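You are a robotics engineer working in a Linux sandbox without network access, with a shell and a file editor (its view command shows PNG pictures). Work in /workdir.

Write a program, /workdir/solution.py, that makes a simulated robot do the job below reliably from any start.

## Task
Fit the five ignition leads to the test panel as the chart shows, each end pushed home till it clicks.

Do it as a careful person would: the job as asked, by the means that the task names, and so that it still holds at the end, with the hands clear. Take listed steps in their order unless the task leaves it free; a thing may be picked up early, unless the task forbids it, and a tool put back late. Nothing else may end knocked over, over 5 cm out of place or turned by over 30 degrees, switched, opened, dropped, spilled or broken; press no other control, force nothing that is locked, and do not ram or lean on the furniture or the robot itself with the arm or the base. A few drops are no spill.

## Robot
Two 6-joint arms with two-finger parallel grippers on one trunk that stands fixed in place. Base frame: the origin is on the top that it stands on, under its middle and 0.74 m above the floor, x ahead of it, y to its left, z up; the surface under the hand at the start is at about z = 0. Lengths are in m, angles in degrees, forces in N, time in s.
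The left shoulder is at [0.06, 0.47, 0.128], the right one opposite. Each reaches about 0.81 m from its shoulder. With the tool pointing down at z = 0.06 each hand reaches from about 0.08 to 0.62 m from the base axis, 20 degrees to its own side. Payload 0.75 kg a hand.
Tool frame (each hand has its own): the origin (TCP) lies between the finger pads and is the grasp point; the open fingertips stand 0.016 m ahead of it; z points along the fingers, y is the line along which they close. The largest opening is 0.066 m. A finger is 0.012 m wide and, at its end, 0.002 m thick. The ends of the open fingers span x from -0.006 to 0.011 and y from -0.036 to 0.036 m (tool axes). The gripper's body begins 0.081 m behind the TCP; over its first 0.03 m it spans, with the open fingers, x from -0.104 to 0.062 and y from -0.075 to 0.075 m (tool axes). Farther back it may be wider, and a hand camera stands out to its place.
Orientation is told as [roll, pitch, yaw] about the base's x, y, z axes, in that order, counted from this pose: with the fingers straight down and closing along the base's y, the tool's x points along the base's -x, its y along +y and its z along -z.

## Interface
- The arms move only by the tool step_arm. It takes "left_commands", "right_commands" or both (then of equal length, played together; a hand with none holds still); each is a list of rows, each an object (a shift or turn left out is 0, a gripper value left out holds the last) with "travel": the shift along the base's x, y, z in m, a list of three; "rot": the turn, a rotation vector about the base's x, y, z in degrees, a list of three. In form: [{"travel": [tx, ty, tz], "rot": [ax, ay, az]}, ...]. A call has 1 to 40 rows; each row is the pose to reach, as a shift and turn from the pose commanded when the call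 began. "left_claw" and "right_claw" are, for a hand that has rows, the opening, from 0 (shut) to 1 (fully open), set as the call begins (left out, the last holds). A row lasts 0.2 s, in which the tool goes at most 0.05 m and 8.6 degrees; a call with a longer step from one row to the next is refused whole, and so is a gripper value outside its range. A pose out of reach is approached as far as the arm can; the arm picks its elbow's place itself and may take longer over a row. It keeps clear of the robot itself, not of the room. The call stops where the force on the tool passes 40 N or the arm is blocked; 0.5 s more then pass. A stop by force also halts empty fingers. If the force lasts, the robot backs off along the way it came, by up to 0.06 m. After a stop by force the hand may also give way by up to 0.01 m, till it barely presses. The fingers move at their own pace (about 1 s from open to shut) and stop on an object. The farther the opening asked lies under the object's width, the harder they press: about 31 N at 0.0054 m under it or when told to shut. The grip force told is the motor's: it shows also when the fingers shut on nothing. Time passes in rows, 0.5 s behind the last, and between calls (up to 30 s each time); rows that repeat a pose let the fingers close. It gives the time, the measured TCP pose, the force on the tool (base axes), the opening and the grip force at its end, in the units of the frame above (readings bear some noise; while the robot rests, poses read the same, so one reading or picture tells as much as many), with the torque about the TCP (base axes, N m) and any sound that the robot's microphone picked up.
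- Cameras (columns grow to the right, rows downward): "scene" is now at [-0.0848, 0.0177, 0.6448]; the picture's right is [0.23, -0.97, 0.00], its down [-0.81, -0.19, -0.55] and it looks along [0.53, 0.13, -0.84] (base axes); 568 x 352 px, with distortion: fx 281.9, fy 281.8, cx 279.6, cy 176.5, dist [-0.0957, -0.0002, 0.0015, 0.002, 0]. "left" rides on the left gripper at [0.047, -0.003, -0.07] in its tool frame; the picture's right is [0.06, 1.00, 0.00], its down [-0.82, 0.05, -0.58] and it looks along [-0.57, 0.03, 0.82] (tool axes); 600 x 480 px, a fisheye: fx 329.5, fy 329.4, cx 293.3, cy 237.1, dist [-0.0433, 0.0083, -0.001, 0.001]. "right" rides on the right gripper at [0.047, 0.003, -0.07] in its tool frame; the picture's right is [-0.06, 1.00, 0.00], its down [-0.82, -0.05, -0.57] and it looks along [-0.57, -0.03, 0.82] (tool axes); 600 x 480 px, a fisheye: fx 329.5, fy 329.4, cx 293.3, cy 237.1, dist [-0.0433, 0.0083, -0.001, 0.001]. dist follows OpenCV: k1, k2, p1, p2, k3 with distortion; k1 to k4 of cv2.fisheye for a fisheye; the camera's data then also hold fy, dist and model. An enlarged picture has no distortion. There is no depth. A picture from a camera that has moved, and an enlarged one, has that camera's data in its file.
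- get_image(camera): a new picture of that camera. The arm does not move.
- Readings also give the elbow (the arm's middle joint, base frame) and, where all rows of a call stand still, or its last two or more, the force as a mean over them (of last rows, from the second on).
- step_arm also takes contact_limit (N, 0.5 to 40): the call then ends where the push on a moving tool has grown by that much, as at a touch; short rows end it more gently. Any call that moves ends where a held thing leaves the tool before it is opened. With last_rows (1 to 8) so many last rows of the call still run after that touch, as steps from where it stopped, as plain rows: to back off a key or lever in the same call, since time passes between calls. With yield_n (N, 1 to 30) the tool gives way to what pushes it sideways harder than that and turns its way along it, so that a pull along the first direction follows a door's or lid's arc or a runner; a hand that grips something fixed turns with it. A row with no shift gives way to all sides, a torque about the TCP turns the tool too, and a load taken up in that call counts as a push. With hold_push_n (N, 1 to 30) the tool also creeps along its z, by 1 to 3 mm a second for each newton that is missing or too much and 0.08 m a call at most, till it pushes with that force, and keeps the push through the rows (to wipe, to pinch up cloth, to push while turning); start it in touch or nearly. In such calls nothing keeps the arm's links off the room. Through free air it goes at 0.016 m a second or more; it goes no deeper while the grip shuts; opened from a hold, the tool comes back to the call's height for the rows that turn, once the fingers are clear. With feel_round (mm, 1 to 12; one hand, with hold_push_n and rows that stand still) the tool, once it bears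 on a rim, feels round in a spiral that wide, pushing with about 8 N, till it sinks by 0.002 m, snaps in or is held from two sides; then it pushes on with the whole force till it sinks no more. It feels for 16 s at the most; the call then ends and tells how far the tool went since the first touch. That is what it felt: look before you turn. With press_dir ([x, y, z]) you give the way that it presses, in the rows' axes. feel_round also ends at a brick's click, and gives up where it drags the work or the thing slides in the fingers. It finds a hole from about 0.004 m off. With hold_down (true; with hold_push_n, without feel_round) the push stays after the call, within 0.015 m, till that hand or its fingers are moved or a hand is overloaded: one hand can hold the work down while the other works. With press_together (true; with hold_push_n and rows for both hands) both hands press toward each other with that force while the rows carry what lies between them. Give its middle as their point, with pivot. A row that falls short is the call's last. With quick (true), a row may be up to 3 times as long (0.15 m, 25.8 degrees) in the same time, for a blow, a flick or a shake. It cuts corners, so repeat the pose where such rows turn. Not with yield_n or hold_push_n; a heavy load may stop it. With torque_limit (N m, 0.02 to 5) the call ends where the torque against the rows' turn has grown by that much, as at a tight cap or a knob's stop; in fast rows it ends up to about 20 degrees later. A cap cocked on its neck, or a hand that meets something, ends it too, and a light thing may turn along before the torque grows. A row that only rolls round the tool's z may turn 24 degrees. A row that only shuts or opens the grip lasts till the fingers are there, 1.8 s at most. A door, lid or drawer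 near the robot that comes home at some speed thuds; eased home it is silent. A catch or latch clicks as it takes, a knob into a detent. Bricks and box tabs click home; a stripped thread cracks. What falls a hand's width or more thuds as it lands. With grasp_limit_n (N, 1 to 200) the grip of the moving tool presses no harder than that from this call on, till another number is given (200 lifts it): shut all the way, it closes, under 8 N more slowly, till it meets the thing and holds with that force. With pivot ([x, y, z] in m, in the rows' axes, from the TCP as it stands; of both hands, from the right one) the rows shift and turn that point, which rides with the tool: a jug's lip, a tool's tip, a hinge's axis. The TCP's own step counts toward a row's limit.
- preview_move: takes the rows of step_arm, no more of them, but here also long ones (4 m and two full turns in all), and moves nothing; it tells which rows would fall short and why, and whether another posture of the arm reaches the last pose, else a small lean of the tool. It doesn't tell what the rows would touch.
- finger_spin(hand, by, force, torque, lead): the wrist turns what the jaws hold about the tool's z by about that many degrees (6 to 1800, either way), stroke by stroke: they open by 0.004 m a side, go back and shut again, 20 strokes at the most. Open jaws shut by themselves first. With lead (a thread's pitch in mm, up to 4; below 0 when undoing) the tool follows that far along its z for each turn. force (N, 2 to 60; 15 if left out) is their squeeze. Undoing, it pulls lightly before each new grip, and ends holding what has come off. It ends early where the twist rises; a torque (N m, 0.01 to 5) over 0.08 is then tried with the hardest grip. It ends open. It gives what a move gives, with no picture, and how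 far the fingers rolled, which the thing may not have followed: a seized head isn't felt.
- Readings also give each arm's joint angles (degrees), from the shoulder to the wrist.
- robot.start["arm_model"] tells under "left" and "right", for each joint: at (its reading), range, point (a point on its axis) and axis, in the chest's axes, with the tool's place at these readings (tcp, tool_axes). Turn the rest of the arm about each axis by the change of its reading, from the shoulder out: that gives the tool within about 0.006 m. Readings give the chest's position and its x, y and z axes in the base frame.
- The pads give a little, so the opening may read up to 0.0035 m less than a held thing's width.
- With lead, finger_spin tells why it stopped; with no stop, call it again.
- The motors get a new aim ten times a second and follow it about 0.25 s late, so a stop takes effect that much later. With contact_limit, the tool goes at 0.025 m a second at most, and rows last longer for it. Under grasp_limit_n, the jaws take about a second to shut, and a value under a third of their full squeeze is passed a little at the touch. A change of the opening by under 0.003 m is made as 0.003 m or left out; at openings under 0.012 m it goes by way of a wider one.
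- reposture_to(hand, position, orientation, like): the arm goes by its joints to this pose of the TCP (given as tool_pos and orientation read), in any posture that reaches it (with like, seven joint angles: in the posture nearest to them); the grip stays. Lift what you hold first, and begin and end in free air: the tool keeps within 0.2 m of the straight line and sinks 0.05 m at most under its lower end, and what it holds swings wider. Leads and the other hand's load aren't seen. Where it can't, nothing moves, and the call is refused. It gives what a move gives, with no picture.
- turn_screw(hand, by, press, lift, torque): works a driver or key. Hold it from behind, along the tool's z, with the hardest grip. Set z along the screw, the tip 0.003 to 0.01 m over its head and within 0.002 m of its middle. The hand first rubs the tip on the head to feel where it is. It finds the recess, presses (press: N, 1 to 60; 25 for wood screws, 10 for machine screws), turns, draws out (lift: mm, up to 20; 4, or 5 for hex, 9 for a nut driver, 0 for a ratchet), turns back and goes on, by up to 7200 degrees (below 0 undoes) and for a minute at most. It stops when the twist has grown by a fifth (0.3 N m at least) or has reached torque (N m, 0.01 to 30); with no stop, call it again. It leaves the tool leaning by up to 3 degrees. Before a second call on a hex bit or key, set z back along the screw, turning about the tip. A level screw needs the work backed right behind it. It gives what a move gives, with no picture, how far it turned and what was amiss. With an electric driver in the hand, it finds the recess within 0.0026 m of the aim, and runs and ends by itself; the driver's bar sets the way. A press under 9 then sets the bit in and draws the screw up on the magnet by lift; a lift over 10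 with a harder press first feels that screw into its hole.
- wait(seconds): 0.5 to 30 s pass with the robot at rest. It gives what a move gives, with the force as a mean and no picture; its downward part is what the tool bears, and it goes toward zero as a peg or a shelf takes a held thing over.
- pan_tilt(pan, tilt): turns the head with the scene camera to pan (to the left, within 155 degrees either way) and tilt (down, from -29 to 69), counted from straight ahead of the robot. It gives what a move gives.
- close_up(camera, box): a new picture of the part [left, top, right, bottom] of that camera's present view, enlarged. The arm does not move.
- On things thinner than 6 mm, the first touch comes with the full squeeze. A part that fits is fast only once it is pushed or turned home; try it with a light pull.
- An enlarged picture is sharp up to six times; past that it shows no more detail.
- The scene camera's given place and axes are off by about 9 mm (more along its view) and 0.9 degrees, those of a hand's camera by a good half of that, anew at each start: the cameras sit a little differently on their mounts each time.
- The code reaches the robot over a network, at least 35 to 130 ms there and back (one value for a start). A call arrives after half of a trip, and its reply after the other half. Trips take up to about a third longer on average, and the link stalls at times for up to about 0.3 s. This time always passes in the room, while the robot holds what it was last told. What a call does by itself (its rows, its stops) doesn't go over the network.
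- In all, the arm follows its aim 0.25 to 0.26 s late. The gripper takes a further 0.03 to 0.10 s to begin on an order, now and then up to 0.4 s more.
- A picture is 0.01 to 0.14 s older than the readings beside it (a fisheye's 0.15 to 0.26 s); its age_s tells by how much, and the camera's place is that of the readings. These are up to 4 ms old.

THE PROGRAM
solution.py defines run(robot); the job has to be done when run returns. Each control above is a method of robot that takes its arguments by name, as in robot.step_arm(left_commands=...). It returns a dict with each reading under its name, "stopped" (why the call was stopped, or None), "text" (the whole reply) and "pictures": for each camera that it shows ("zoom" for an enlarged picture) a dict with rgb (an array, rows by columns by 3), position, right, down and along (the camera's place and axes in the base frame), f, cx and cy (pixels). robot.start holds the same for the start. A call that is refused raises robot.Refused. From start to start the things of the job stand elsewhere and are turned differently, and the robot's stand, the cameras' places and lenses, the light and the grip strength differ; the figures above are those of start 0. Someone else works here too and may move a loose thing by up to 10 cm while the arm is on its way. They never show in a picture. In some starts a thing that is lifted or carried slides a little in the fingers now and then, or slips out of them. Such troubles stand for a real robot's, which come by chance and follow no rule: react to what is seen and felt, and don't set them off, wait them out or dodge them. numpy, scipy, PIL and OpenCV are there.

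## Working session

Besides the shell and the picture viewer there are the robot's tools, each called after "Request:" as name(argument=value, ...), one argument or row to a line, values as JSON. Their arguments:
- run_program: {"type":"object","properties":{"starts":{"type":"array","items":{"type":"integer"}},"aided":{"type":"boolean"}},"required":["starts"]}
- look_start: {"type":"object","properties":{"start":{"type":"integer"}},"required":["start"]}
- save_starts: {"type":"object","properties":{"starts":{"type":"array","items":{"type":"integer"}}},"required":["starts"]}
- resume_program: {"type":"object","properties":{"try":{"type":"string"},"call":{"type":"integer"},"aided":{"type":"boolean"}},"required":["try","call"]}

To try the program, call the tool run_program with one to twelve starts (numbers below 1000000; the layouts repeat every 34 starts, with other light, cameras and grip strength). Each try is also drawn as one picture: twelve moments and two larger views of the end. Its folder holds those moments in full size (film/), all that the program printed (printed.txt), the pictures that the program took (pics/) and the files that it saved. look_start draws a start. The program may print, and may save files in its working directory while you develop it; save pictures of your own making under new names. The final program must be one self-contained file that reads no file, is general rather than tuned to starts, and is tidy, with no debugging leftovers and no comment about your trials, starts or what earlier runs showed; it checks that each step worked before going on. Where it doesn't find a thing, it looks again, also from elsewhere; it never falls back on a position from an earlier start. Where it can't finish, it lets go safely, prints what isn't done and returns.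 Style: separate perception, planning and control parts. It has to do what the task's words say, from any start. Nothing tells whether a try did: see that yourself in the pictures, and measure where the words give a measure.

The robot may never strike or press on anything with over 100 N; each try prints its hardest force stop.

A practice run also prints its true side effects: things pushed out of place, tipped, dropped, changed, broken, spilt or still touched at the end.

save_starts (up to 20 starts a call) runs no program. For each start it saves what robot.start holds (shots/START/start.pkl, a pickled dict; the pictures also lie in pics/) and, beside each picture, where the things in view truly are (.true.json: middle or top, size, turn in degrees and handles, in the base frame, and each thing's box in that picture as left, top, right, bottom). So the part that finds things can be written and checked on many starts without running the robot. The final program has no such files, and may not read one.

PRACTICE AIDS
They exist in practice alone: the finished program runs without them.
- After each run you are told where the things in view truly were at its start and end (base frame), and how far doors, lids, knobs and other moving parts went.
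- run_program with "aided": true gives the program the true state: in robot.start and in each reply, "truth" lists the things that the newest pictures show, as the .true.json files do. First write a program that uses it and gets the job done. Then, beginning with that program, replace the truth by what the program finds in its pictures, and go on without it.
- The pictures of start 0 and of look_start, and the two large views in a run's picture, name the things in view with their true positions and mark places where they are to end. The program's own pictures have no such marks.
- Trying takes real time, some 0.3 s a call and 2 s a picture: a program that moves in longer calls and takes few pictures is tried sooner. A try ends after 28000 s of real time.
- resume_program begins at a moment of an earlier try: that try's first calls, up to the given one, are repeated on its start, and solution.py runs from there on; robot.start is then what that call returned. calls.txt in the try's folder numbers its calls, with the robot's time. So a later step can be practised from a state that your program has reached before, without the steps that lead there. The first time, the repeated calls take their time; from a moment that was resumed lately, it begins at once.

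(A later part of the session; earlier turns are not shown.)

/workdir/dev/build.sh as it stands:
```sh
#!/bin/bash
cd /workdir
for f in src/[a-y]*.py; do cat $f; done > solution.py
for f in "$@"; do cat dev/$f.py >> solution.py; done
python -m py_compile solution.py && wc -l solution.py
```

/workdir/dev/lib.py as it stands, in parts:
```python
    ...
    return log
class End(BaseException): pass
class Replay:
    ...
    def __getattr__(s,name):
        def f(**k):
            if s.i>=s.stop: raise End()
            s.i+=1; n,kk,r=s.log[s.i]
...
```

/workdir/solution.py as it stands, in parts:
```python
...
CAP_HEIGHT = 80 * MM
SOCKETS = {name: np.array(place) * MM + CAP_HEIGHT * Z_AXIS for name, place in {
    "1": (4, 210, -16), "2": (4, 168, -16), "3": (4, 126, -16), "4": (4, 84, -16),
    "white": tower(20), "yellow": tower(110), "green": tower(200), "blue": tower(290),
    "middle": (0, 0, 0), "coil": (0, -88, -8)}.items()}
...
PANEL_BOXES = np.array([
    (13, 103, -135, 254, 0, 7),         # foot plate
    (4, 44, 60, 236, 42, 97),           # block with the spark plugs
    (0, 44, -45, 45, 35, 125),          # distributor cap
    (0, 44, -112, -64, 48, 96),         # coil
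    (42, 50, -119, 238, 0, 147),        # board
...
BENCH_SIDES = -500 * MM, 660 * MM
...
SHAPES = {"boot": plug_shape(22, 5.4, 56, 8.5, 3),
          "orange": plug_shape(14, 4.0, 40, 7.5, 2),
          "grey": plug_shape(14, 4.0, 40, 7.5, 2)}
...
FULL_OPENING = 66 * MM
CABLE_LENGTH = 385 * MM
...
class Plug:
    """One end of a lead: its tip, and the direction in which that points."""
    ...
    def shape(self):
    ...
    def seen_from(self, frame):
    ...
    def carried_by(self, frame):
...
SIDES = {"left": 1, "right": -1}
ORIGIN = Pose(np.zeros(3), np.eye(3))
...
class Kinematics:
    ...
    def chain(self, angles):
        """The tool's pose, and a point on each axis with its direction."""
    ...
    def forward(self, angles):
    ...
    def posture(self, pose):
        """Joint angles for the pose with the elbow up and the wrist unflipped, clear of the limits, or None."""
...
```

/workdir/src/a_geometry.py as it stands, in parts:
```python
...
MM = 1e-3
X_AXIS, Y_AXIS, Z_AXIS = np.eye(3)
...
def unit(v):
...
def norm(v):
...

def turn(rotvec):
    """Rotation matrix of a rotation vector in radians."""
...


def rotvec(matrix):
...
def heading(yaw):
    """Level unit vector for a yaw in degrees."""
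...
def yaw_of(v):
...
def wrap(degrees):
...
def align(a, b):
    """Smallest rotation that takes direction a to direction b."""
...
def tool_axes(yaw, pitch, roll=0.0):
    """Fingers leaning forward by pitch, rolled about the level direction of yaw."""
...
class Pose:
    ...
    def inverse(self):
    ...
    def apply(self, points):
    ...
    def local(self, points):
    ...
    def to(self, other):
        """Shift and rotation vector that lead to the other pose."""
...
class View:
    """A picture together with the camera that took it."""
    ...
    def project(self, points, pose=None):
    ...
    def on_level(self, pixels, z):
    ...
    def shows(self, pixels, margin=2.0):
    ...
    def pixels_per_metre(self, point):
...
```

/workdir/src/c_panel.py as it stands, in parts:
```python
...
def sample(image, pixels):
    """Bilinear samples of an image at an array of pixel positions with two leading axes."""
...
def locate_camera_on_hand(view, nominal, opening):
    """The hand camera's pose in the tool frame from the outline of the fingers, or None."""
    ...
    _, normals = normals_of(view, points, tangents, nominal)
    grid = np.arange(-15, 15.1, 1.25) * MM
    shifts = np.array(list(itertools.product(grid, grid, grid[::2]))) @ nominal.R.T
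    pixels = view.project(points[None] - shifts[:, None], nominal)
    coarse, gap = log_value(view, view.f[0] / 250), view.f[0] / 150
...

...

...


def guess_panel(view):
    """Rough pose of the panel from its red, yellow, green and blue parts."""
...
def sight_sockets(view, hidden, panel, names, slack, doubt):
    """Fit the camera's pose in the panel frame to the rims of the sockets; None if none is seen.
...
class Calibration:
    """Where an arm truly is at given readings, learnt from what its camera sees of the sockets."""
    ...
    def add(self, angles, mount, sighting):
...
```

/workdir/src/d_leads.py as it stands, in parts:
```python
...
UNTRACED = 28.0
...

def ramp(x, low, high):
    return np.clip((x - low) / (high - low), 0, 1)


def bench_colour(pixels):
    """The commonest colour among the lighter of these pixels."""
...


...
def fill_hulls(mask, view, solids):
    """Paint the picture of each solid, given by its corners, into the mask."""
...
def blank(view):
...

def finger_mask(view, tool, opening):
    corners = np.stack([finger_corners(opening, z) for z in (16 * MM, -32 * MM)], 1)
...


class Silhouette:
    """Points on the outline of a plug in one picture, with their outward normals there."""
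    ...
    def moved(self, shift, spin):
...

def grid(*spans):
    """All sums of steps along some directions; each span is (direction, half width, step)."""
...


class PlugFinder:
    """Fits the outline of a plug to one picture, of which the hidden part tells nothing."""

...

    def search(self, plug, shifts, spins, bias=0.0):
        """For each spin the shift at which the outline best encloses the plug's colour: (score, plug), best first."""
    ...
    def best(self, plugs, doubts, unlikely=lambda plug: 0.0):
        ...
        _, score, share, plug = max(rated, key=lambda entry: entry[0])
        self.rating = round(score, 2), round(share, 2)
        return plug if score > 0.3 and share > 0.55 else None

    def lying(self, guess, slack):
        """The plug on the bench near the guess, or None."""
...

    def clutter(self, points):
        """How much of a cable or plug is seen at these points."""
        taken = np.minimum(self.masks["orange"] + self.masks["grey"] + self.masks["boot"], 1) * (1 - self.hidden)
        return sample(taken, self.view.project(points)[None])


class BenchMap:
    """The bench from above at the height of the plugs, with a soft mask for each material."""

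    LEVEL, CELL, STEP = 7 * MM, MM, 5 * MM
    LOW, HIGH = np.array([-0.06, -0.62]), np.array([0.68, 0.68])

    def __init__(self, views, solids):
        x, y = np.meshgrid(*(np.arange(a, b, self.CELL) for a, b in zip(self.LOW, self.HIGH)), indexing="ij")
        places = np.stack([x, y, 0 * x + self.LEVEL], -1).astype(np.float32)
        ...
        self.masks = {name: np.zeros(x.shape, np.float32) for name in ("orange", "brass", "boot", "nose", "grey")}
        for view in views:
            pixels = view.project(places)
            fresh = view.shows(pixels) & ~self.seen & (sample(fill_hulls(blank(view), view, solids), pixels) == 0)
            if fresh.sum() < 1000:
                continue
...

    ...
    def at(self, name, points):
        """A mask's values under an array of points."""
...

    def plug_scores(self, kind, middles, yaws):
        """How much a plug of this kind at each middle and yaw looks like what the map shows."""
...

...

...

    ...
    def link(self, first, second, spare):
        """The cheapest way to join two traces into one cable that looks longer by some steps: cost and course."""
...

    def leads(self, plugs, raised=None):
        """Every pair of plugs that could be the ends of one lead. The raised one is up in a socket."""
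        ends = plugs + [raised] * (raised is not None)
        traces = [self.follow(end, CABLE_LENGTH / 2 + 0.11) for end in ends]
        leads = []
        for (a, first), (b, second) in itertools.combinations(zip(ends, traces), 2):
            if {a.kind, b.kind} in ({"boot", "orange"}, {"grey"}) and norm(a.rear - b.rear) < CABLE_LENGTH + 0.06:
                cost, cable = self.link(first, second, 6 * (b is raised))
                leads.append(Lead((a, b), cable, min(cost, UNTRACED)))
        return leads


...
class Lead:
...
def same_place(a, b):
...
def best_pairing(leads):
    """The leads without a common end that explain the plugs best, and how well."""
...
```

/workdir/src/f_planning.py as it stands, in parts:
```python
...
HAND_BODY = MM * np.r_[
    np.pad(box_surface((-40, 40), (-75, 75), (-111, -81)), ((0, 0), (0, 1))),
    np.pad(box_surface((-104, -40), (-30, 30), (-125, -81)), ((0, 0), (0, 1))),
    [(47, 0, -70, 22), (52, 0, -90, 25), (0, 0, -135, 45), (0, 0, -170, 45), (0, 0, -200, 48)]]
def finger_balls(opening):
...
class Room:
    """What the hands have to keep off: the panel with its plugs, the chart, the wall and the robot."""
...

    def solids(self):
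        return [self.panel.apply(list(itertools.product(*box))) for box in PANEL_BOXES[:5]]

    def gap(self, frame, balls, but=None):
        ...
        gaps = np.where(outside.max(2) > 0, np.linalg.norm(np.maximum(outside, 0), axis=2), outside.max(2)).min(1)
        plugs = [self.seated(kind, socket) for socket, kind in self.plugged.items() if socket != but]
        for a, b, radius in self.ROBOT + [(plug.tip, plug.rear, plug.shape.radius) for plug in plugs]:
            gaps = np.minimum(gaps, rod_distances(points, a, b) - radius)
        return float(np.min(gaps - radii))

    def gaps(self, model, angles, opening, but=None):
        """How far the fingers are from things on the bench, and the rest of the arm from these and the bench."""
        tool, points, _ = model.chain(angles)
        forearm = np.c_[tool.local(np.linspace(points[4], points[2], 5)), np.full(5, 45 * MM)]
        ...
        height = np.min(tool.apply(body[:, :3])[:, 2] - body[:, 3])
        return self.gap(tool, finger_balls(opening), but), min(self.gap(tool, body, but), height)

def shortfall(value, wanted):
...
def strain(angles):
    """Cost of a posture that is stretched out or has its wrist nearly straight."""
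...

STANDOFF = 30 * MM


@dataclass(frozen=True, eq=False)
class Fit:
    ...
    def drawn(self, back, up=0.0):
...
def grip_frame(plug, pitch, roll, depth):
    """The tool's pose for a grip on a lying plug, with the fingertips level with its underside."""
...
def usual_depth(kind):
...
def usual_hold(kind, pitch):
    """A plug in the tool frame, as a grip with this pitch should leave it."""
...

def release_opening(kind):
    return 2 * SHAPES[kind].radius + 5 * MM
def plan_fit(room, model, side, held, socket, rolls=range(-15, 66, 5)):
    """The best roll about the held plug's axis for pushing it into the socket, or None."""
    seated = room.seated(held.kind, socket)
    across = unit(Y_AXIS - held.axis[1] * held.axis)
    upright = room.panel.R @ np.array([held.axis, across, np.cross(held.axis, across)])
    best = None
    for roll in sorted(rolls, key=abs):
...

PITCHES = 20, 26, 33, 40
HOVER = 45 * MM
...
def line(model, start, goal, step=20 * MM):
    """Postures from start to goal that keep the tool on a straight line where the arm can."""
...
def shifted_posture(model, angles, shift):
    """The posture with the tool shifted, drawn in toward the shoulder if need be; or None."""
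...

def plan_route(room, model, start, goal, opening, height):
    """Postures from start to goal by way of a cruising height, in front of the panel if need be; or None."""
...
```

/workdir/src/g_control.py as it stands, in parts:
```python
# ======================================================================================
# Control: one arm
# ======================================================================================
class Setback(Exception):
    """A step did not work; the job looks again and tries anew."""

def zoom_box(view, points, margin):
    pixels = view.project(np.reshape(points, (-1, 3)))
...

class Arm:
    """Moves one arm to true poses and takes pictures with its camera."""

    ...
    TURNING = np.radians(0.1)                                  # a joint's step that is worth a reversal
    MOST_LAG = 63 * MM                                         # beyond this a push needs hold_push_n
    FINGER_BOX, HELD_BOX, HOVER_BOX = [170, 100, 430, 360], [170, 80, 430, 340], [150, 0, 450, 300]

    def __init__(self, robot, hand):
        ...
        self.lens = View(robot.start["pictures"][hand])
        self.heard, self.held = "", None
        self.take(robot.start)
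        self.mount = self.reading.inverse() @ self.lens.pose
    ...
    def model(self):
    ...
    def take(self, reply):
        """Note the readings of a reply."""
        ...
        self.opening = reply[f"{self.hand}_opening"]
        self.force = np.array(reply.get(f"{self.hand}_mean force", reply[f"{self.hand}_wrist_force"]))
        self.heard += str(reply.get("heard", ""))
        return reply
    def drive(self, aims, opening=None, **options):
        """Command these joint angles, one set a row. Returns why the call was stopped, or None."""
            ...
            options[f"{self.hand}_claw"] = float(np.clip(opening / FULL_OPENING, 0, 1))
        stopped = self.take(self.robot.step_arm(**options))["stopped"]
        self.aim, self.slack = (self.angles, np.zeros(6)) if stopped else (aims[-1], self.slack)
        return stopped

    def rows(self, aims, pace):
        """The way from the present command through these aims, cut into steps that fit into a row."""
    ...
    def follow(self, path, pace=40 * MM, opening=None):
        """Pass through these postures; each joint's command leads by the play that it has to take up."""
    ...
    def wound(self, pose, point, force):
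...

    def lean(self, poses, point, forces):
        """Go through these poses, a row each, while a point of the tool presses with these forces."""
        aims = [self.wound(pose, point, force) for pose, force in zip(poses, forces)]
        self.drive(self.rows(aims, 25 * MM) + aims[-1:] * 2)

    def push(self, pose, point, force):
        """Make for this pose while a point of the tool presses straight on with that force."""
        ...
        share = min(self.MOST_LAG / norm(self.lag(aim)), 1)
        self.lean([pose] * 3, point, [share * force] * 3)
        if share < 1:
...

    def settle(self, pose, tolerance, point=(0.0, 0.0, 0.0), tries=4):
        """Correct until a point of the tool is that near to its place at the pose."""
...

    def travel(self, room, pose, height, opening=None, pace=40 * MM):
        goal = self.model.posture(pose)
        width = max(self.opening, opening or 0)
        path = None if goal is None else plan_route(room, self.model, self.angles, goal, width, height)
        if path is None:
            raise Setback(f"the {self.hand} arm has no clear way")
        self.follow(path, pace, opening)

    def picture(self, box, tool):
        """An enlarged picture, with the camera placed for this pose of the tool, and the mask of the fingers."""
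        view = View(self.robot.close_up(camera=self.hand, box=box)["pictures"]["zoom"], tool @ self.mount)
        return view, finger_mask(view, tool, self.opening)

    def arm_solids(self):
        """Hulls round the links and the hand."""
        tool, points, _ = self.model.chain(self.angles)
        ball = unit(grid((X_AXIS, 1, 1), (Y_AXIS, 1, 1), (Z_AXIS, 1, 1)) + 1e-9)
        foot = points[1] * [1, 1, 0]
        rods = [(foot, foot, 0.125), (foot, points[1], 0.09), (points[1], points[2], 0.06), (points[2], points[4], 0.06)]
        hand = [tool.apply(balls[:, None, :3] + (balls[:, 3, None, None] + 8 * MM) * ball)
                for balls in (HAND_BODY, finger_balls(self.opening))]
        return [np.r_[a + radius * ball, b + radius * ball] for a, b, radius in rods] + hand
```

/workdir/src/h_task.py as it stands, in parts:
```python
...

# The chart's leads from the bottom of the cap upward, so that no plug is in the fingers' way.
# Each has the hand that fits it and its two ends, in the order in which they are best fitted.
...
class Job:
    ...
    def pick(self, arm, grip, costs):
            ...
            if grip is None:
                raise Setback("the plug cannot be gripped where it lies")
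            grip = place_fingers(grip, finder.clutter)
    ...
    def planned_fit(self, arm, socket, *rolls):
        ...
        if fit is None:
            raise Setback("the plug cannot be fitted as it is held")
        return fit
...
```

View /workdir/view/m1.png

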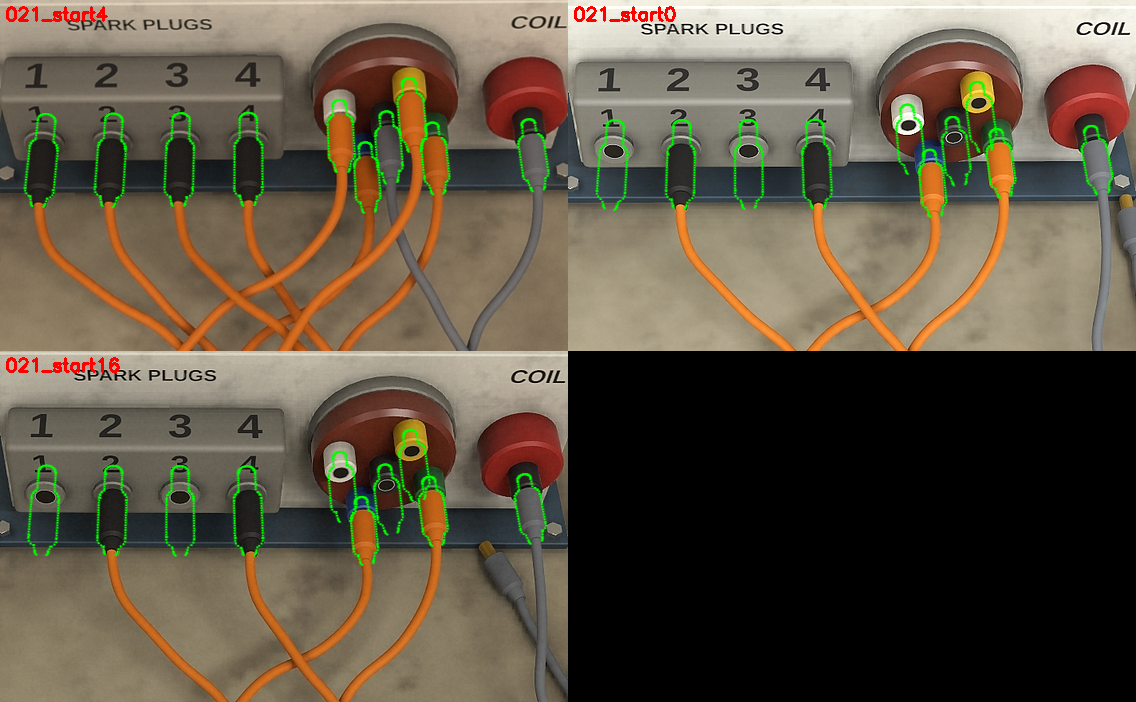

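```bash
cd /workdir && python - <<'E'
# ---------------- perception
s=open('src/d_leads.py').read()
s=s.replace("        self.rating = round(score, 2), round(share, 2)\n","        note('    rating', round(score, 2), round(share, 2))  # DEV\n")
s=s.replace('''    def clutter(self, points):''','''    def shows(self, plug):
        """Whether a plug is at this very place."""
        return self.search(plug, grid((plug.axis, 2 * MM, MM)), np.zeros((1, 3)))[0][0] > 0.24

    def clutter(self, points):''')
s=s.replace('''    def __init__(self, views, solids):
        x, y''','''    def __init__(self, pictures):
        """Each picture is a view with the mask of what hides the bench in it; the first to show a spot counts."""
        x, y''')
s=s.replace('''        for view in views:
            pixels = view.project(places)
            fresh = view.shows(pixels) & ~self.seen & (sample(fill_hulls(blank(view), view, solids), pixels) == 0)
''','''        for view, hidden in pictures:
            pixels = view.project(places)
            fresh = view.shows(pixels) & ~self.seen & (sample(hidden, pixels) == 0)
            fresh &= view.pose.local(places)[..., 2] > 0.05
''')
s=s.replace('''    def leads(self, plugs, raised=None):
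        """Every pair of plugs that could be the ends of one lead. The raised one is up in a socket."""
        ends = plugs + [raised] * (raised is not None)
''','''    def leads(self, plugs, raised):
        """Every pair of plugs that could be the ends of one lead. The raised ones are up in their sockets."""
        ends = plugs + raised
''')
s=s.replace('''            if {a.kind, b.kind} in ({"boot", "orange"}, {"grey"}) and norm(a.rear - b.rear) < CABLE_LENGTH + 0.06:
                cost, cable = self.link(first, second, 6 * (b is raised))
''','''            matching = {a.kind, b.kind} in ({"boot", "orange"}, {"grey"})
            if matching and a in plugs and norm(a.rear - b.rear) < CABLE_LENGTH + 0.06:
                cost, cable = self.link(first, second, 6 * (b in raised))
''')
s=s.replace('''def finger_mask(view''','''def plug_hull(plug, extra=0.0):
    ball = BALL * (plug.shape.radius + extra)
    return np.r_[plug.at(plug.shape.nose) + ball, plug.rear + ball]


def finger_mask(view''')
g=s[s.index('def grid(*spans)'):s.index('class PlugFinder')]
s=s.replace(g,'')
r=s[s.index('def ramp('):s.index('def bench_colour')]
s=s.replace(r,'')
open('src/d_leads.py','w').write(s)
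s=open('src/a_geometry.py').read()
s=s.replace('def turn(rotvec):',r+g+'BALL = unit(grid((X_AXIS, 1, 1), (Y_AXIS, 1, 1), (Z_AXIS, 1, 1)) + 1e-9)\n\n\ndef turn(rotvec):')
open('src/a_geometry.py','w').write(s)
s=open('src/c_panel.py').read()
s=s.replace('''    grid = np.arange(-15, 15.1, 1.25) * MM
    shifts = np.array(list(itertools.product(grid, grid, grid[::2]))) @ nominal.R.T
''','''    shifts = grid(*zip(nominal.R.T, [15 * MM] * 3, np.array([1.25, 1.25, 2.5]) * MM))
''')
open('src/c_panel.py','w').write(s)

# ---------------- planning
s=open('src/f_planning.py').read()
s=s.replace('''    def gaps(self, model, angles, opening, but=None):
        """How far the fingers are from things on the bench, and the rest of the arm from these and the bench."""
''','''    def gaps(self, model, angles, opening, but=None, held=None):
        """How far the fingers with their load are from things, and the rest of the arm from these and the bench."""
''').replace('''        return self.gap(tool, finger_balls(opening), but), min''','''        fingers = finger_balls(opening)
        if held is not None:
            fingers = np.r_[fingers, np.c_[np.linspace(held.tip, held.rear, 6), np.full(6, held.shape.radius)]]
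        return self.gap(tool, fingers, but), min''')
s=s.replace('''    def solids(self):
        return [self.panel.apply(list(itertools.product(*box))) for box in PANEL_BOXES[:5]]
''','''    def fitted_plugs(self, but=None):
        return [self.seated(kind, socket) for socket, kind in self.plugged.items() if socket != but]

    def solids(self):
        """Hulls round what may hide the bench."""
        boxes = [self.panel.apply(list(itertools.product(*box))) for box in PANEL_BOXES[:5]]
        mast = np.array(list(itertools.product((-0.06, 0.045), (-0.05, 0.05), (0, 0.3))))
        return boxes + [mast] + [plug_hull(plug, 2 * MM) for plug in self.fitted_plugs()]
''').replace('''        plugs = [self.seated(kind, socket) for socket, kind in self.plugged.items() if socket != but]
        for a, b, radius in self.ROBOT + [(plug.tip, plug.rear, plug.shape.radius) for plug in plugs]:
''','''        for a, b, radius in self.ROBOT + [(plug.tip, plug.rear, plug.shape.radius) for plug in self.fitted_plugs(but)]:
''')
s=s.replace('STANDOFF = 30 * MM\n\n\n','')
s=s.replace('''    across = unit(Y_AXIS - held.axis[1] * held.axis)
    upright = room.panel.R @ np.array([held.axis, across, np.cross(held.axis, across)])
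''','''    upright = room.panel.R @ levelled(held)
''').replace('''def release_opening(kind):''','''def levelled(held):
    """The tool's axes at which the held plug points along x and the fingers close along y."""
    across = unit(Y_AXIS - held.axis[1] * held.axis)
    return np.array([held.axis, across, np.cross(held.axis, across)])


def release_opening(kind):''')
a=s.index('PITCHES = 20'); b=s.index('# ======================================================================================\n# Planning: routes')
s=s[:a]+'''HOVER, ABOVE = 45 * MM, 20 * MM


@dataclass(frozen=True, eq=False)
class Grip:
    """How the hand takes a lying plug: its lean, how far behind the tip, and from where it comes."""
    plug: Plug
    pitch: float
    roll: float
    depth: float
    cost: float
    room: float = 10 * MM
    standoff: np.ndarray = None

    @property
    def on_cable(self):
        return self.depth > self.plug.shape.length

    @property
    def opening(self):
        return self.room + 2 * (5 * MM if self.on_cable else self.plug.shape.radius)

    @property
    def pose(self):
        frame = grip_frame(self.plug, self.pitch, self.roll, self.depth)
        return frame.moved(self.plug.shape.radius * abs(np.sin(np.radians(self.roll))) * Z_AXIS)

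    @property
    def above(self):
        return self.pose.moved(ABOVE * Z_AXIS)

    @property
    def hover(self):
        return self.pose.moved(HOVER * Z_AXIS + self.standoff)

    @property
    def footprints(self):
        """Points where the fingertips come down, at the height of a cable."""
        across = unit(np.cross(Z_AXIS, self.plug.axis))
        middle = self.plug.at(self.depth) - (self.plug.shape.radius - 3 * MM) * Z_AXIS
        return np.array([middle + side * (self.opening / 2 + out * MM) * across + along * MM * self.plug.axis
                         for side in (-1, 1) for out in (0, 1.5, 3) for along in range(-7, 8, 2)])


def fitting_holds(room, model, side, kind, socket):
    """Pitch, roll, depth and cost of the grips from which a plug can go into the socket."""
    holds = []
    for pitch in (20, 26, 33, 40):
        fit = plan_fit(room, model, side, usual_hold(kind, pitch), socket)
        if fit is not None:
            holds += [(pitch, roll, usual_depth(kind), fit.cost + ((pitch - 26) / 20) ** 2 + abs(roll) / 20)
                      for roll in (0, -10, 10)]
    return holds


def shifting_holds(kind):
    """Pitch, roll, depth and cost of the grips that only serve to lay a plug elsewhere."""
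    depths = (usual_depth(kind), 0.0), (SHAPES[kind].length + 14 * MM, 0.7)
    return [(pitch, roll, depth, cost + abs(pitch - 20) / 40 + abs(roll) / 20)
            for pitch in (-25, 0, 20, 36) for roll in (0, -15, 15, -30, 30) for depth, cost in depths]


def place_fingers(grip, clutter):
    """The grip with the depth and opening at which the fingertips meet the least clutter."""
    options = []
    for shift, room in itertools.product((0, -3, 3), (10, 7, 14)):
        option = replace(grip, depth=grip.depth + shift * MM, room=room * MM)
        cost = 4 * np.mean(clutter(option.footprints)) + 0.04 * abs(shift) + 0.05 * abs(room - 10)
        options.append(replace(option, cost=grip.cost + cost))
    return min(options, key=lambda option: option.cost)


def plan_grip(room, model, plug, holds):
    """The best of these holds for a lying plug, or None. Near the panel the hand comes from in front of it."""
    standoffs = [(12 * MM * plug.axis, 0.0)] + [(-back * MM * room.panel.R[:, 0], back / 100) for back in (15, 40)]
    options = [Grip(plug, pitch, roll, depth, cost + extra, standoff=standoff)
               for pitch, roll, depth, cost in holds for standoff, extra in standoffs]
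    best = None
    for grip in sorted(options, key=lambda grip: grip.cost):
        if best is not None and grip.cost > best.cost:
            break
        postures = [model.posture(pose) for pose in (grip.pose, grip.above, grip.hover.moved(10 * MM * Z_AXIS))]
        if any(angles is None for angles in postures) or abs(postures[0][5] - postures[2][5]) > 1:
            continue
        fingers, body = np.min([room.gaps(model, angles, grip.opening) for angles in postures], 0)
        cost = grip.cost + strain(postures[2]) / 2 + 4 * shortfall(fingers, 10 * MM) + 4 * shortfall(body, 20 * MM)
        if fingers > MM and body > 5 * MM and (best is None or cost < best.cost):
            best = replace(grip, cost=cost)
    return best


def plan_rest(room, model, bench, held, side, tether):
    """The tool's pose for laying a held plug on a free spot on the arm's side, within the cable's reach; or None."""
    home = room.panel.apply([-0.1, 0.06 + 0.22 * side, held.shape.radius])
    options = []
    for shift in grid((X_AXIS, 0.15, 0.025), (Y_AXIS, 0.2, 0.025)):
        for yaw in (0, -30, 30):
            plug = Plug(held.kind, home + shift, heading(yaw))
            along = np.linspace(plug.tip, plug.rear, 5)
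            if room.panel.local(plug.tip)[0] < -0.05 and (tether is None or norm(plug.rear - tether) < 0.2):
                free = min(bench.at("room", along).min(), 30 * MM) * (1 - bench.at("unseen", along).max())
                options.append((norm(shift) / 0.1 + abs(yaw - 30 * side) / 60 - free / 0.008, plug))
    for _, plug in sorted(options, key=lambda option: option[0]):
        R = align(X_AXIS, plug.axis) @ levelled(held)
        pose = Pose(plug.tip - R @ held.tip, R)
        angles = model.posture(pose.moved(0.06 * Z_AXIS))
        if angles is not None:
            fingers, body = room.gaps(model, model.inverse(pose, angles), 30 * MM)
            if fingers > 20 * MM and body > 5 * MM:
                return pose
    return None


'''+s[b:]
a=s.index('def plan_route')
s=s[:a]+'''def plan_route(room, model, start, goal, opening, held, height):
    """Postures from start to goal by way of a cruising height, in front of the panel if need be; or None."""

    def vias(angles, level, front):
        place = room.panel.local(model.forward(angles).p)
        lift, back = max(level - place[2], 0) * Z_AXIS, min(front - place[0], 0) * room.panel.R[:, 0]
        first = back if place[2] < CAP_HEIGHT else lift
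        return [shifted_posture(model, angles, shift) for shift in (first, lift + back) if norm(shift) > 5 * MM]

    def clearance(path):
        return min(min(room.gaps(model, angles, opening, held=held)) for angles in path)

    wanted = min(20 * MM, clearance([start, goal]) - MM)
    best, best_gap = None, min(3 * MM, wanted - 3 * MM)
    for level, front in itertools.product((height, height + 0.05, height + 0.1), (1.0, -0.08, -0.13)):
        stops = [start, *vias(start, level, front), *vias(goal, level, front)[::-1], goal]
        stops = [angles for angles in stops if angles is not None]
        path = [angles for a, b in zip(stops, stops[1:]) if norm(a - b) > 1e-6 for angles in line(model, a, b)] or [goal]
        gap = clearance(path)
        if gap > best_gap:
            best, best_gap = path, gap
        if gap >= wanted:
            break
    return best
'''
open('src/f_planning.py','w').write(s)

# ---------------- control
s=open('src/g_control.py').read()
s=s.replace('''FINGER_BOX, HELD_BOX, HOVER_BOX = [170, 100, 430, 360], [170, 80, 430, 340], [150, 0, 450, 300]
''','').replace("needs hold_push_n\n    \n","needs hold_push_n\n\n")
z=s[s.index('def zoom_box'):s.index('class Arm:')]
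s=s.replace(z,'')
s=s.replace('''        self.force = np.array(reply.get(f"{self.hand}_mean force", reply[f"{self.hand}_wrist_force"]))
''','''        self.force = np.array(reply.get(f"{self.hand}_mean force", reply[f"{self.hand}_wrist_force"]))  # DEV
''')
s=s.replace('''        stopped = self.take(self.robot.step_arm(**options))["stopped"]
''','''        try:
            stopped = self.take(self.robot.step_arm(**options))["stopped"]
        except self.robot.Refused as refusal:
            raise Setback(f"a move of the {self.hand} arm was refused: {refusal}") from refusal
''')
a=s.index('    def settle(self')
s=s[:a]+'''    def travel(self, room, pose, height, opening=None, pace=40 * MM):
        """Move to a pose far off, clear of the room."""
        goal = self.model.posture(pose)
        width = max(self.opening, opening or 0)
        path = None if goal is None else plan_route(room, self.model, self.angles, goal, width, self.held, height)
        if path is None:
            raise Setback(f"the {self.hand} arm has no clear way")
        self.follow(path, pace, opening)

    def park(self, room):
        """Move out of the scene camera's view of the bench."""
        if norm(self.pose.p - self.parking.p) > 0.04:
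            self.travel(room, self.parking, 0.2)

    def solids(self):
        """Hulls round the links and the hand."""
        tool, points, _ = self.model.chain(self.angles)
        foot = points[1] * [1, 1, 0]
        rods = [(foot, foot, 0.125), (foot, points[1], 0.09), (points[1], points[2], 0.06), (points[2], points[4], 0.06)]
        hand = [tool.apply(balls[:, None, :3] + (balls[:, 3, None, None] + 8 * MM) * BALL)
                for balls in (HAND_BODY, finger_balls(self.opening))]
        return [np.r_[a + radius * BALL, b + radius * BALL] for a, b, radius in rods] + hand


# ======================================================================================
# Control: pushing a plug home
# ======================================================================================


class Insertion:
    """Works the plug that an arm holds into one socket."""

    INSIDE, OFF_LINE = 4 * MM, 3.5 * MM

    def __init__(self, arm, fit, seated):
        self.arm, self.fit, self.seated = arm, fit, seated
        self.nose, self.inward, self.tip = seated.shape.nose, seated.axis, arm.held.tip
        arm.heard = ""

    @property
    def depth(self):
        """How far the tip is beyond the socket's mouth."""
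        return self.nose + (self.arm.pose.apply(self.tip) - self.seated.tip) @ self.inward

    @property
    def in_line(self):
        return norm(np.cross(self.arm.pose.apply(self.tip) - self.seated.tip, self.inward)) < self.OFF_LINE

    @property
    def clicked(self):
        return "snap" in self.arm.heard and self.depth > self.nose - self.INSIDE

    def pose_at(self, depth):
        return self.fit.drawn(self.nose - depth)

    def where(self):  # DEV
        plug = self.arm.held.carried_by(self.arm.pose)  # DEV
        return (plug.tip - self.seated.tip + self.nose * self.inward) * 1000, np.degrees(np.cross(self.inward, plug.axis))[1:], self.arm.force, self.arm.heard  # DEV

    def enter(self):
        """Set the tip on the mouth and circle it under a light push until it slips in."""
        for gap in (10, 3):
            self.arm.go(self.pose_at(-gap * MM), pace=4 * MM)
        note("   set", *self.where())  # DEV
        steps = [(self.pose_at(depth * MM), np.zeros(3)) for depth in (-1, 1, 3)]
        for force, radius in ((4, 1.5), (7, 2.5), (10, 2.5)):
            centre = self.pose_at(max(self.depth, MM) + 2 * MM)
            ring = [centre.moved(radius * MM * turn(angle * self.inward) @ self.fit.up)
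                    for angle in np.linspace(0, 2 * np.pi, 9)]
            self.arm.lean(steps + [(pose, force * self.inward) for pose in [centre] * 2 + ring + [centre]], self.tip)
            note("   wiggle", force, *self.where())  # DEV
            if self.depth > self.INSIDE or not self.in_line:
                break
            steps = []
        return self.depth > self.INSIDE and self.in_line

    def push_home(self):
        """Push on, harder each time that it stands still, until it clicks."""
        force = 10
        while force <= 30 and self.in_line and self.depth < self.nose + 8 * MM and not self.clicked:
            before = self.depth
            lead = np.clip(self.nose + MM - before, MM, 3.5 * MM)
            self.arm.push(self.pose_at(before + lead), self.tip, force * self.inward)
            note("   push", force, *self.where())  # DEV
            force += 4 * (self.depth - before < 2 * MM)
        self.arm.relax()
        return self.clicked

    def withdraw(self):
        """Draw the plug out again; False if it is fast in the socket."""
        self.arm.relax()
        for force in (0, 3, 6, 9, 12, 15, 15):
            self.arm.push(self.pose_at(self.depth - 4 * MM), self.tip, -force * self.inward)
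            note("   pull", force, *self.where())  # DEV
            if self.depth < 0:
                break
        self.arm.relax()
        return self.depth < self.nose - self.INSIDE
'''
s=s.replace('''    def lean(self, poses, point, forces):
        """Go through these poses, a row each, while a point of the tool presses with these forces."""
        aims = [self.wound(pose, point, force) for pose, force in zip(poses, forces)]
        self.drive(self.rows(aims, 25 * MM) + aims[-1:] * 2)
''','''    def lean(self, steps, point):
        """Go through these poses and forces, with which a point of the held plug presses, a row each."""
        aims = [self.wound(pose, point, force) for pose, force in steps]
        self.drive(self.rows(aims, 25 * MM) + aims[-1:] * 2)
        if self.opening < self.EMPTY:
            raise Setback("the plug has slipped out of the fingers")
''').replace("self.lean([pose] * 3, point, [share * force] * 3)","self.lean([(pose, share * force)] * 3, point)")
s=s.replace('''needs hold_push_n
''','''needs hold_push_n
    EMPTY = 9 * MM                                             # an opening that is too narrow for a plug
''')
s=s.replace('''        self.heard, self.held = "", None
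''','''        self.parking = Pose(np.array([0.24, 0.48 * self.side, 0.33]), tool_axes(0, 0))
        self.heard, self.held = "", None
''').replace('''"""Moves one arm to true poses and takes pictures with its camera."""''','''"""Moves one arm to true poses, and presses with it, in spite of its soft joints."""''')
open('src/g_control.py','w').write(s)
E
cat > src/h_look.py <<'E'
# ======================================================================================
# Looking: taking the pictures that perception works on
# ======================================================================================


def zoom_box(view, points, margin):
    pixels = view.project(np.reshape(points, (-1, 3)))
    low = np.clip(pixels.min(0) - margin, 0, view.size - 40)
    high = np.clip(pixels.max(0) + margin, low + 40, view.size)
    return [int(value) for value in (*low, *high)]


@dataclass
class Survey:
    """The plugs on the bench: the free end that belongs to each half-fitted socket, and all others."""
    free: dict
    loose: list
    sure: bool


class Lookout:
    """Finds the panel, calibrates the arms on it, and keeps track of the leads."""

    FINGER_BOX, HELD_BOX = [170, 100, 430, 360], [170, 80, 430, 340]
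    HALF_BENCH = np.array([(0, 0, 0), (0.66, 0, 0), (0.66, 0.64, 0), (0.16, 0.58, 0)])
    # For calibration: sideways from the panel's middle, distance, yaw and roll.
    VIEWPOINTS = [(0.02, 0.2, -10, 0), (0.06, 0.2, 0, 10), (0.0, 0.16, -30, 0), (0.03, 0.15, 0, 30), (0.07, 0.15, 10, 0)]
    # For a second look at the bench: the hand's place, from the panel's middle toward its own side.
    STATIONS = [(-0.13, 0.1), (-0.16, 0.3), (-0.16, 0.0)]

    def __init__(self, robot, arms):
        self.robot, self.arms = robot, arms
        self.room = self.scene = self.bench = None
        self.traced = []

    def scene_picture(self, points, margin=0):
        reply = self.robot.close_up(camera="scene", box=zoom_box(self.scene, points, margin))
        return View(reply["pictures"]["zoom"], self.scene.pose)

    def hand_picture(self, arm, box, tool):
        """An enlarged picture, with the camera placed for this pose of the tool, and the mask of the fingers."""
        view = View(self.robot.close_up(camera=arm.hand, box=box)["pictures"]["zoom"], tool @ arm.mount)
        return view, finger_mask(view, tool, arm.opening)

    def clear_view(self):
        for arm in self.arms.values():
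            arm.park(self.room)

    # ---- the panel

    def find_panel(self):
        """Place the panel by its sockets, and the scene camera by the panel."""
        for pan, tilt in ((0, 60), (5, 56), (-5, 63), (0, 52)):
            self.robot.pan_tilt(pan=pan, tilt=tilt)
            self.scene = View(self.robot.get_image(camera="scene")["pictures"]["scene"])
            guess = guess_panel(self.scene)
            view = self.scene_picture(guess.apply(list(SOCKETS.values())), 10)
            seen = sight_sockets(view, blank(view), guess, list(SOCKETS), 30 * MM, (0.03, 0.02))
            if seen is not None and len(seen.names) >= 7:
                place = view.pose @ seen.camera.inverse()
                panel = Pose(place.apply(SOCKETS["middle"]) * [1, 1, 0], turn(rotvec(place.R) * Z_AXIS))
                self.scene, self.room = self.scene.at(panel @ seen.camera), Room(panel)
                note("panel", panel.p * 1000, yaw_of(panel.R[:, 0]), len(seen.names))  # DEV
                return self.room
        raise Setback("the test panel is not to be seen")

    def sight(self, arm, view, hidden, slack, doubt, least):
        """Improve the arm's calibration by the open sockets in one of its pictures; False if too few are seen."""
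        names = [name for name in SOCKETS if name not in self.room.plugged]
        fill_hulls(hidden, view, [plug_hull(plug) for plug in self.room.fitted_plugs()])
        seen = sight_sockets(view, hidden, self.room.panel, names, slack, doubt)
        if seen is None or len(seen.names) < least:
            note("  no sighting", seen and seen.names)  # DEV
            return False
        centre, before = seen.points.mean(0), arm.pose  # DEV
        arm.calibration.add(arm.angles, arm.mount, seen)
        note("  sighted", seen.names if len(seen.names) < 4 else len(seen.names), (arm.pose.apply(before.local(self.room.panel.apply(centre))) - self.room.panel.apply(centre)) * 1000)  # DEV
        return True

    def viewpoint(self, arm, aside, distance, yaw, roll):
        """A pose from which the hand's camera sees that part of the panel above the fingertips, or None."""
        panel = self.room.panel
        for lean in range(roll, 50, 10):
            R = panel.R @ tool_axes(arm.side * yaw, 35, -arm.side * lean)
            sight = R @ turn(-0.26 * Y_AXIS) @ Z_AXIS
            pose = Pose(panel.apply([0, 0.04 + arm.side * aside, 0.075]) - distance * sight - R @ arm.mount.p, R)
            if arm.model.posture(pose.moved(0.015 * Z_AXIS)) is not None:
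                return pose
        return None

    def locate_hand_camera(self, arm):
        """Find the camera's place on the hand from the fingers, against one background or another."""
        for shift in ((0, 0, 0), (0.04, -0.1 * arm.side, -0.06), (-0.03, -0.16 * arm.side, -0.1)):
            if any(shift):
                arm.go(arm.parking.moved(shift))
            view, _ = self.hand_picture(arm, self.FINGER_BOX, ORIGIN)
            mount = locate_camera_on_hand(view, arm.mount, arm.opening)
            note(arm.hand, "mount", mount and arm.mount.to(mount)[:3] * 1000)  # DEV
            if mount is not None:
                return mount
        raise Setback(f"the {arm.hand} camera does not see its fingers")

    def calibrate(self, arm):
        """Learn where the arm truly is by looking at the sockets from several sides."""
        arm.mount = self.locate_hand_camera(arm)
        arm.calibration = Calibration(arm.nominal, self.room.panel)
        places = self.room.panel.apply(list(SOCKETS.values()))
        count = 0
        for number, viewpoint in enumerate(self.VIEWPOINTS * 2):
            pose = self.viewpoint(arm, *viewpoint)
            if pose is None or number >= len(self.VIEWPOINTS) and count >= 4:
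                continue
            arm.travel(self.room, pose, 0.0, opening=FULL_OPENING)
            slack, doubt, least = (14 * MM, (0.006, 0.03), 3) if count else (45 * MM, (0.02, 0.07), 7)
            lens = arm.lens.at(arm.pose @ arm.mount)
            near = places[np.abs(lens.project(places) - lens.centre)[:, 0] < 230]
            box = zoom_box(lens, near, (slack + 8 * MM) * lens.pixels_per_metre(near.mean(0)))
            count += self.sight(arm, *self.hand_picture(arm, box, arm.pose), slack, doubt, least)
        arm.park(self.room)
        if count < 2:
            raise Setback(f"the {arm.hand} camera does not find the sockets")

    def empty_sockets(self):
        """The sockets that should hold a plug and do not."""
        self.clear_view()
        view = self.scene_picture(self.room.panel.apply(list(SOCKETS.values()) + [(-0.07, 0, 0.05)]), 10)
        finder = PlugFinder(view, blank(view))
        return [socket for socket, kind in self.room.plugged.items() if not finder.shows(self.room.seated(kind, socket))]

    # ---- the leads

    def bench_pictures(self, arm, look):
        """The bench from the head; from the second look on, also from one of the hand's stations."""
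        self.clear_view()
        solids = self.room.solids() + [solid for other in self.arms.values() for solid in other.solids()]
        views = [self.scene_picture(self.HALF_BENCH * [1, side, 1]) for side in (1, -1)]
        pictures = [(view, fill_hulls(blank(view), view, solids)) for view in views]
        if look:
            x, y = self.STATIONS[(look - 1) % len(self.STATIONS)]
            pose = Pose(self.room.panel.apply([x, 0.04 + y * arm.side, 0.22]), tool_axes(0, -10))
            arm.travel(self.room, pose, 0.2, opening=FULL_OPENING)
            view, hidden = self.hand_picture(arm, [60, 0, 540, 330], arm.pose)
            pictures.insert(0, (view, fill_hulls(hidden, view, self.room.solids()[1:])))
        return pictures

    def survey(self, arm, half_fitted, look):
        """Find the plugs on the bench, and follow the cables from the sockets of the half-fitted leads."""
        pictures = self.bench_pictures(arm, look)
        self.bench = BenchMap(pictures)
        plugs = [plug for plug in self.bench.plugs()
                 if BENCH_SIDES[0] < self.room.panel.local(plug.tip)[1] < BENCH_SIDES[1]]
        raised = {socket: self.bench.shadow(self.room.seated(self.room.plugged[socket], socket), pictures)
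                  for socket in half_fitted}
        options = [self.remembered(lead) for lead in self.bench.leads(plugs, list(raised.values()))]
        gain, leads = best_pairing(options)
        self.traced = [lead for lead in leads if lead.ends[1] in plugs and lead.cost < UNTRACED]
        hanging = {socket: lead for socket, end in raised.items() for lead in leads if lead.ends[1] is end}
        margins = [gain - best_pairing([other for other in options if other is not lead])[0] for lead in hanging.values()]
        complete = len(plugs) + len(self.room.plugged) == len(SOCKETS)
        free = {socket: lead.ends[0] for socket, lead in hanging.items()}
        note("survey", look, len(plugs), "plugs", [round(lead.cost) for lead in leads], np.round(margins, 1))  # DEV
        return Survey(free, [plug for plug in plugs if plug not in free.values()],
                      len(free) == len(raised) and min(margins, default=np.inf) > (2.5 if complete else 10))

    def remembered(self, lead):
        """A lead whose ends have not moved is still the one that was traced before."""
        for old in self.traced:
            if all(any(same_place(end, other) for other in old.ends) for end in lead.ends) and old.cost < lead.cost:
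                return Lead(lead.ends, old.cable, old.cost)
        return lead

    def lying_plug(self, arm, guess, slack):
        """The plug under the hovering hand, and the finder that tells what lies round it."""
        box = zoom_box(arm.lens.at(arm.pose @ arm.mount), guess.middle, 150)
        finder = PlugFinder(*self.hand_picture(arm, box, arm.pose))
        plug = finder.lying(guess, slack)
        if plug is None:
            raise Setback("the plug is no longer where it was seen")
        note("  lying", (plug.middle - guess.middle) * 1000, round(wrap(yaw_of(plug.axis) - yaw_of(guess.axis))), plug.middle * 1000)  # DEV
        return plug, finder

    def measure_hold(self, arm, at_socket=False):
        """See how the plug sits in the fingers; before a socket, also where that is."""
        if arm.opening < arm.EMPTY:
            raise Setback("the fingers do not hold the plug")
        view, hidden = self.hand_picture(arm, self.HELD_BOX, ORIGIN)
        held = PlugFinder(view, hidden).held(arm.held)
        if held is None:
            raise Setback("the plug is not seen between the fingers")
        note("  held", arm.opening, (held.tip - arm.held.tip) * 1000, np.degrees(np.cross(arm.held.axis, held.axis)))  # DEV
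        arm.held = held
        if at_socket:
            hidden |= Silhouette(view, held, hidden).mask
            self.sight(arm, view.at(arm.pose @ arm.mount), hidden, 4 * MM, (0.002, 0.01), 1)


E
rm src/h_task.py; cat > src/i_task.py <<'E'
# ======================================================================================
# The job
# ======================================================================================

# The chart's leads from the bottom of the cap upward, so that no plug is in the fingers' way.
# Each has the hand that fits it best and its two ends, in the order in which they are best fitted.
CHART = [("left", (("boot", "2"), ("orange", "blue"))),
         ("right", (("orange", "green"), ("boot", "4"))),
         ("right", (("grey", "coil"), ("grey", "middle"))),
         ("left", (("boot", "1"), ("orange", "white"))),
         ("left", (("boot", "3"), ("orange", "yellow")))]


def note(*words):  # DEV
    print(*words)  # DEV


@dataclass
class End:
    """A plug that is to be fitted; partner is the socket that holds the lead's other end already, if any."""
    hand: str
    kind: str
    socket: str
    partner: str


@dataclass
class Choice:
    """Which arm takes which plug, the holds that it may use, and whether it only lays the plug elsewhere."""
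    arm: Arm
    grip: Grip
    holds: list
    shifting: bool


class Job:
    CRUISE = 0.15
    TRIES, LOOKS = 10, 4
    AIMS = (0, 0), (0, 0), (0, 1.5), (0, -1.5), (1.5, 0), (-1.5, 0)

    def __init__(self, robot):
        self.arms = {hand: Arm(robot, hand) for hand in SIDES}
        self.lookout = Lookout(robot, self.arms)
        self.room = None
        self.missed = []

    # ---- deciding

    def ends_to_fit(self):
        """What is left to do, with the half-fitted leads first."""
        plugged = {} if self.room is None else self.room.plugged
        ends = [End(hand, kind, socket, other if other in plugged else None) for hand, (first, second) in CHART
                for (kind, socket), (_, other) in ((first, second), (second, first)) if socket not in plugged]
        return sorted(ends, key=lambda end: end.partner is None)

    def candidates(self, end):
        """The plugs that may serve as this end. Where that is in doubt, look again from elsewhere."""
        half_fitted = [other.partner for other in self.ends_to_fit() if other.partner]
        likely = []
        for look in range(self.LOOKS):
            survey = self.lookout.survey(self.arms[end.hand], half_fitted, look)
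            plugs = [survey.free.get(end.partner)] if end.partner else survey.loose
            plugs = [plug for plug in plugs if plug is not None and plug.kind == end.kind]
            if plugs and survey.sure:
                return plugs
            likely = likely or plugs
        if not likely:
            raise Setback(f"the plug for socket {end.socket} is not to be seen")
        return likely

    def choose(self, end, plugs):
        """The best grip on one of these plugs, by either arm, for fitting it or else for laying it elsewhere."""
        choices = []
        for shifting, arm in itertools.product((False, True), sorted(self.arms.values(), key=lambda arm: arm.hand != end.hand)):
            handicap = 5 * shifting + 3 * (arm.hand != end.hand)
            if any(choice.grip.cost < handicap for choice in choices):
                break
            holds = shifting_holds(end.kind) if shifting else fitting_holds(self.room, arm.model, arm.side, end.kind, end.socket)
            for plug in plugs:
                grip = plan_grip(self.room, arm.model, plug, holds)
                if grip is not None:
                    grip = place_fingers(grip, self.lookout.bench.clutter)
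                    misses = sum(same_place(plug, other) * (1 + (way == (arm, shifting))) for other, way in self.missed)
                    cost = grip.cost + handicap + 2 * misses + self.inconvenience(end, plug, plugs)
                    choices.append(Choice(arm, replace(grip, cost=cost), holds, shifting))
        if not choices:
            raise Setback(f"the plug for socket {end.socket} cannot be gripped where it lies")
        return min(choices, key=lambda choice: choice.grip.cost)

    def inconvenience(self, end, plug, plugs):
        """Leads are taken from the proper hand's side, the nearest first, so that none is drawn across another."""
        def distance(plug):
            return 8 * abs(self.room.panel.local(plug.tip)[1] - 0.06) + 20 * (plug.tip[1] * SIDES[end.hand] < -0.05)

        return distance(plug) - min(map(distance, plugs))

    # ---- handling

    def pick(self, choice):
        """Hover over the plug until it lies as the grip expects, take it and lift it."""
        arm, grip = choice.arm, choice.grip
        arm.travel(self.room, grip.hover, self.CRUISE, opening=grip.opening + 12 * MM)
        for slack in (24 * MM, 6 * MM, 6 * MM):
            plug, finder = self.lookout.lying_plug(arm, grip.plug, slack)
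            grip = plan_grip(self.room, arm.model, plug, choice.holds)
            if grip is None:
                raise Setback("the plug cannot be gripped where it lies")
            grip = place_fingers(grip, finder.clutter)
            miss = arm.pose.to(grip.hover)
            if norm(miss[:2]) < 10 * MM and abs(miss[2]) < 15 * MM and norm(miss[3:]) < 0.15:
                break
            arm.go(grip.hover)
        note("  grip", grip.pitch, grip.roll, grip.depth, grip.opening, grip.standoff * 1000, round(grip.cost, 2))  # DEV
        arm.go(grip.above, opening=grip.opening)
        if norm(arm.pose.to(grip.above)[:2]) > 2 * MM:
            arm.go(grip.above)
        arm.go(grip.pose.moved(-1.5 * MM * Z_AXIS), pace=8 * MM)
        note("  down", grip.pose.to(arm.pose)[:3] * 1000, arm.force)  # DEV
        arm.grip(0.0)
        arm.held = grip.plug.seen_from(grip.pose)
        arm.follow([arm.model.inverse(pose, arm.angles) for pose in (grip.above, grip.hover)], pace=12 * MM)
        if not grip.on_cable:
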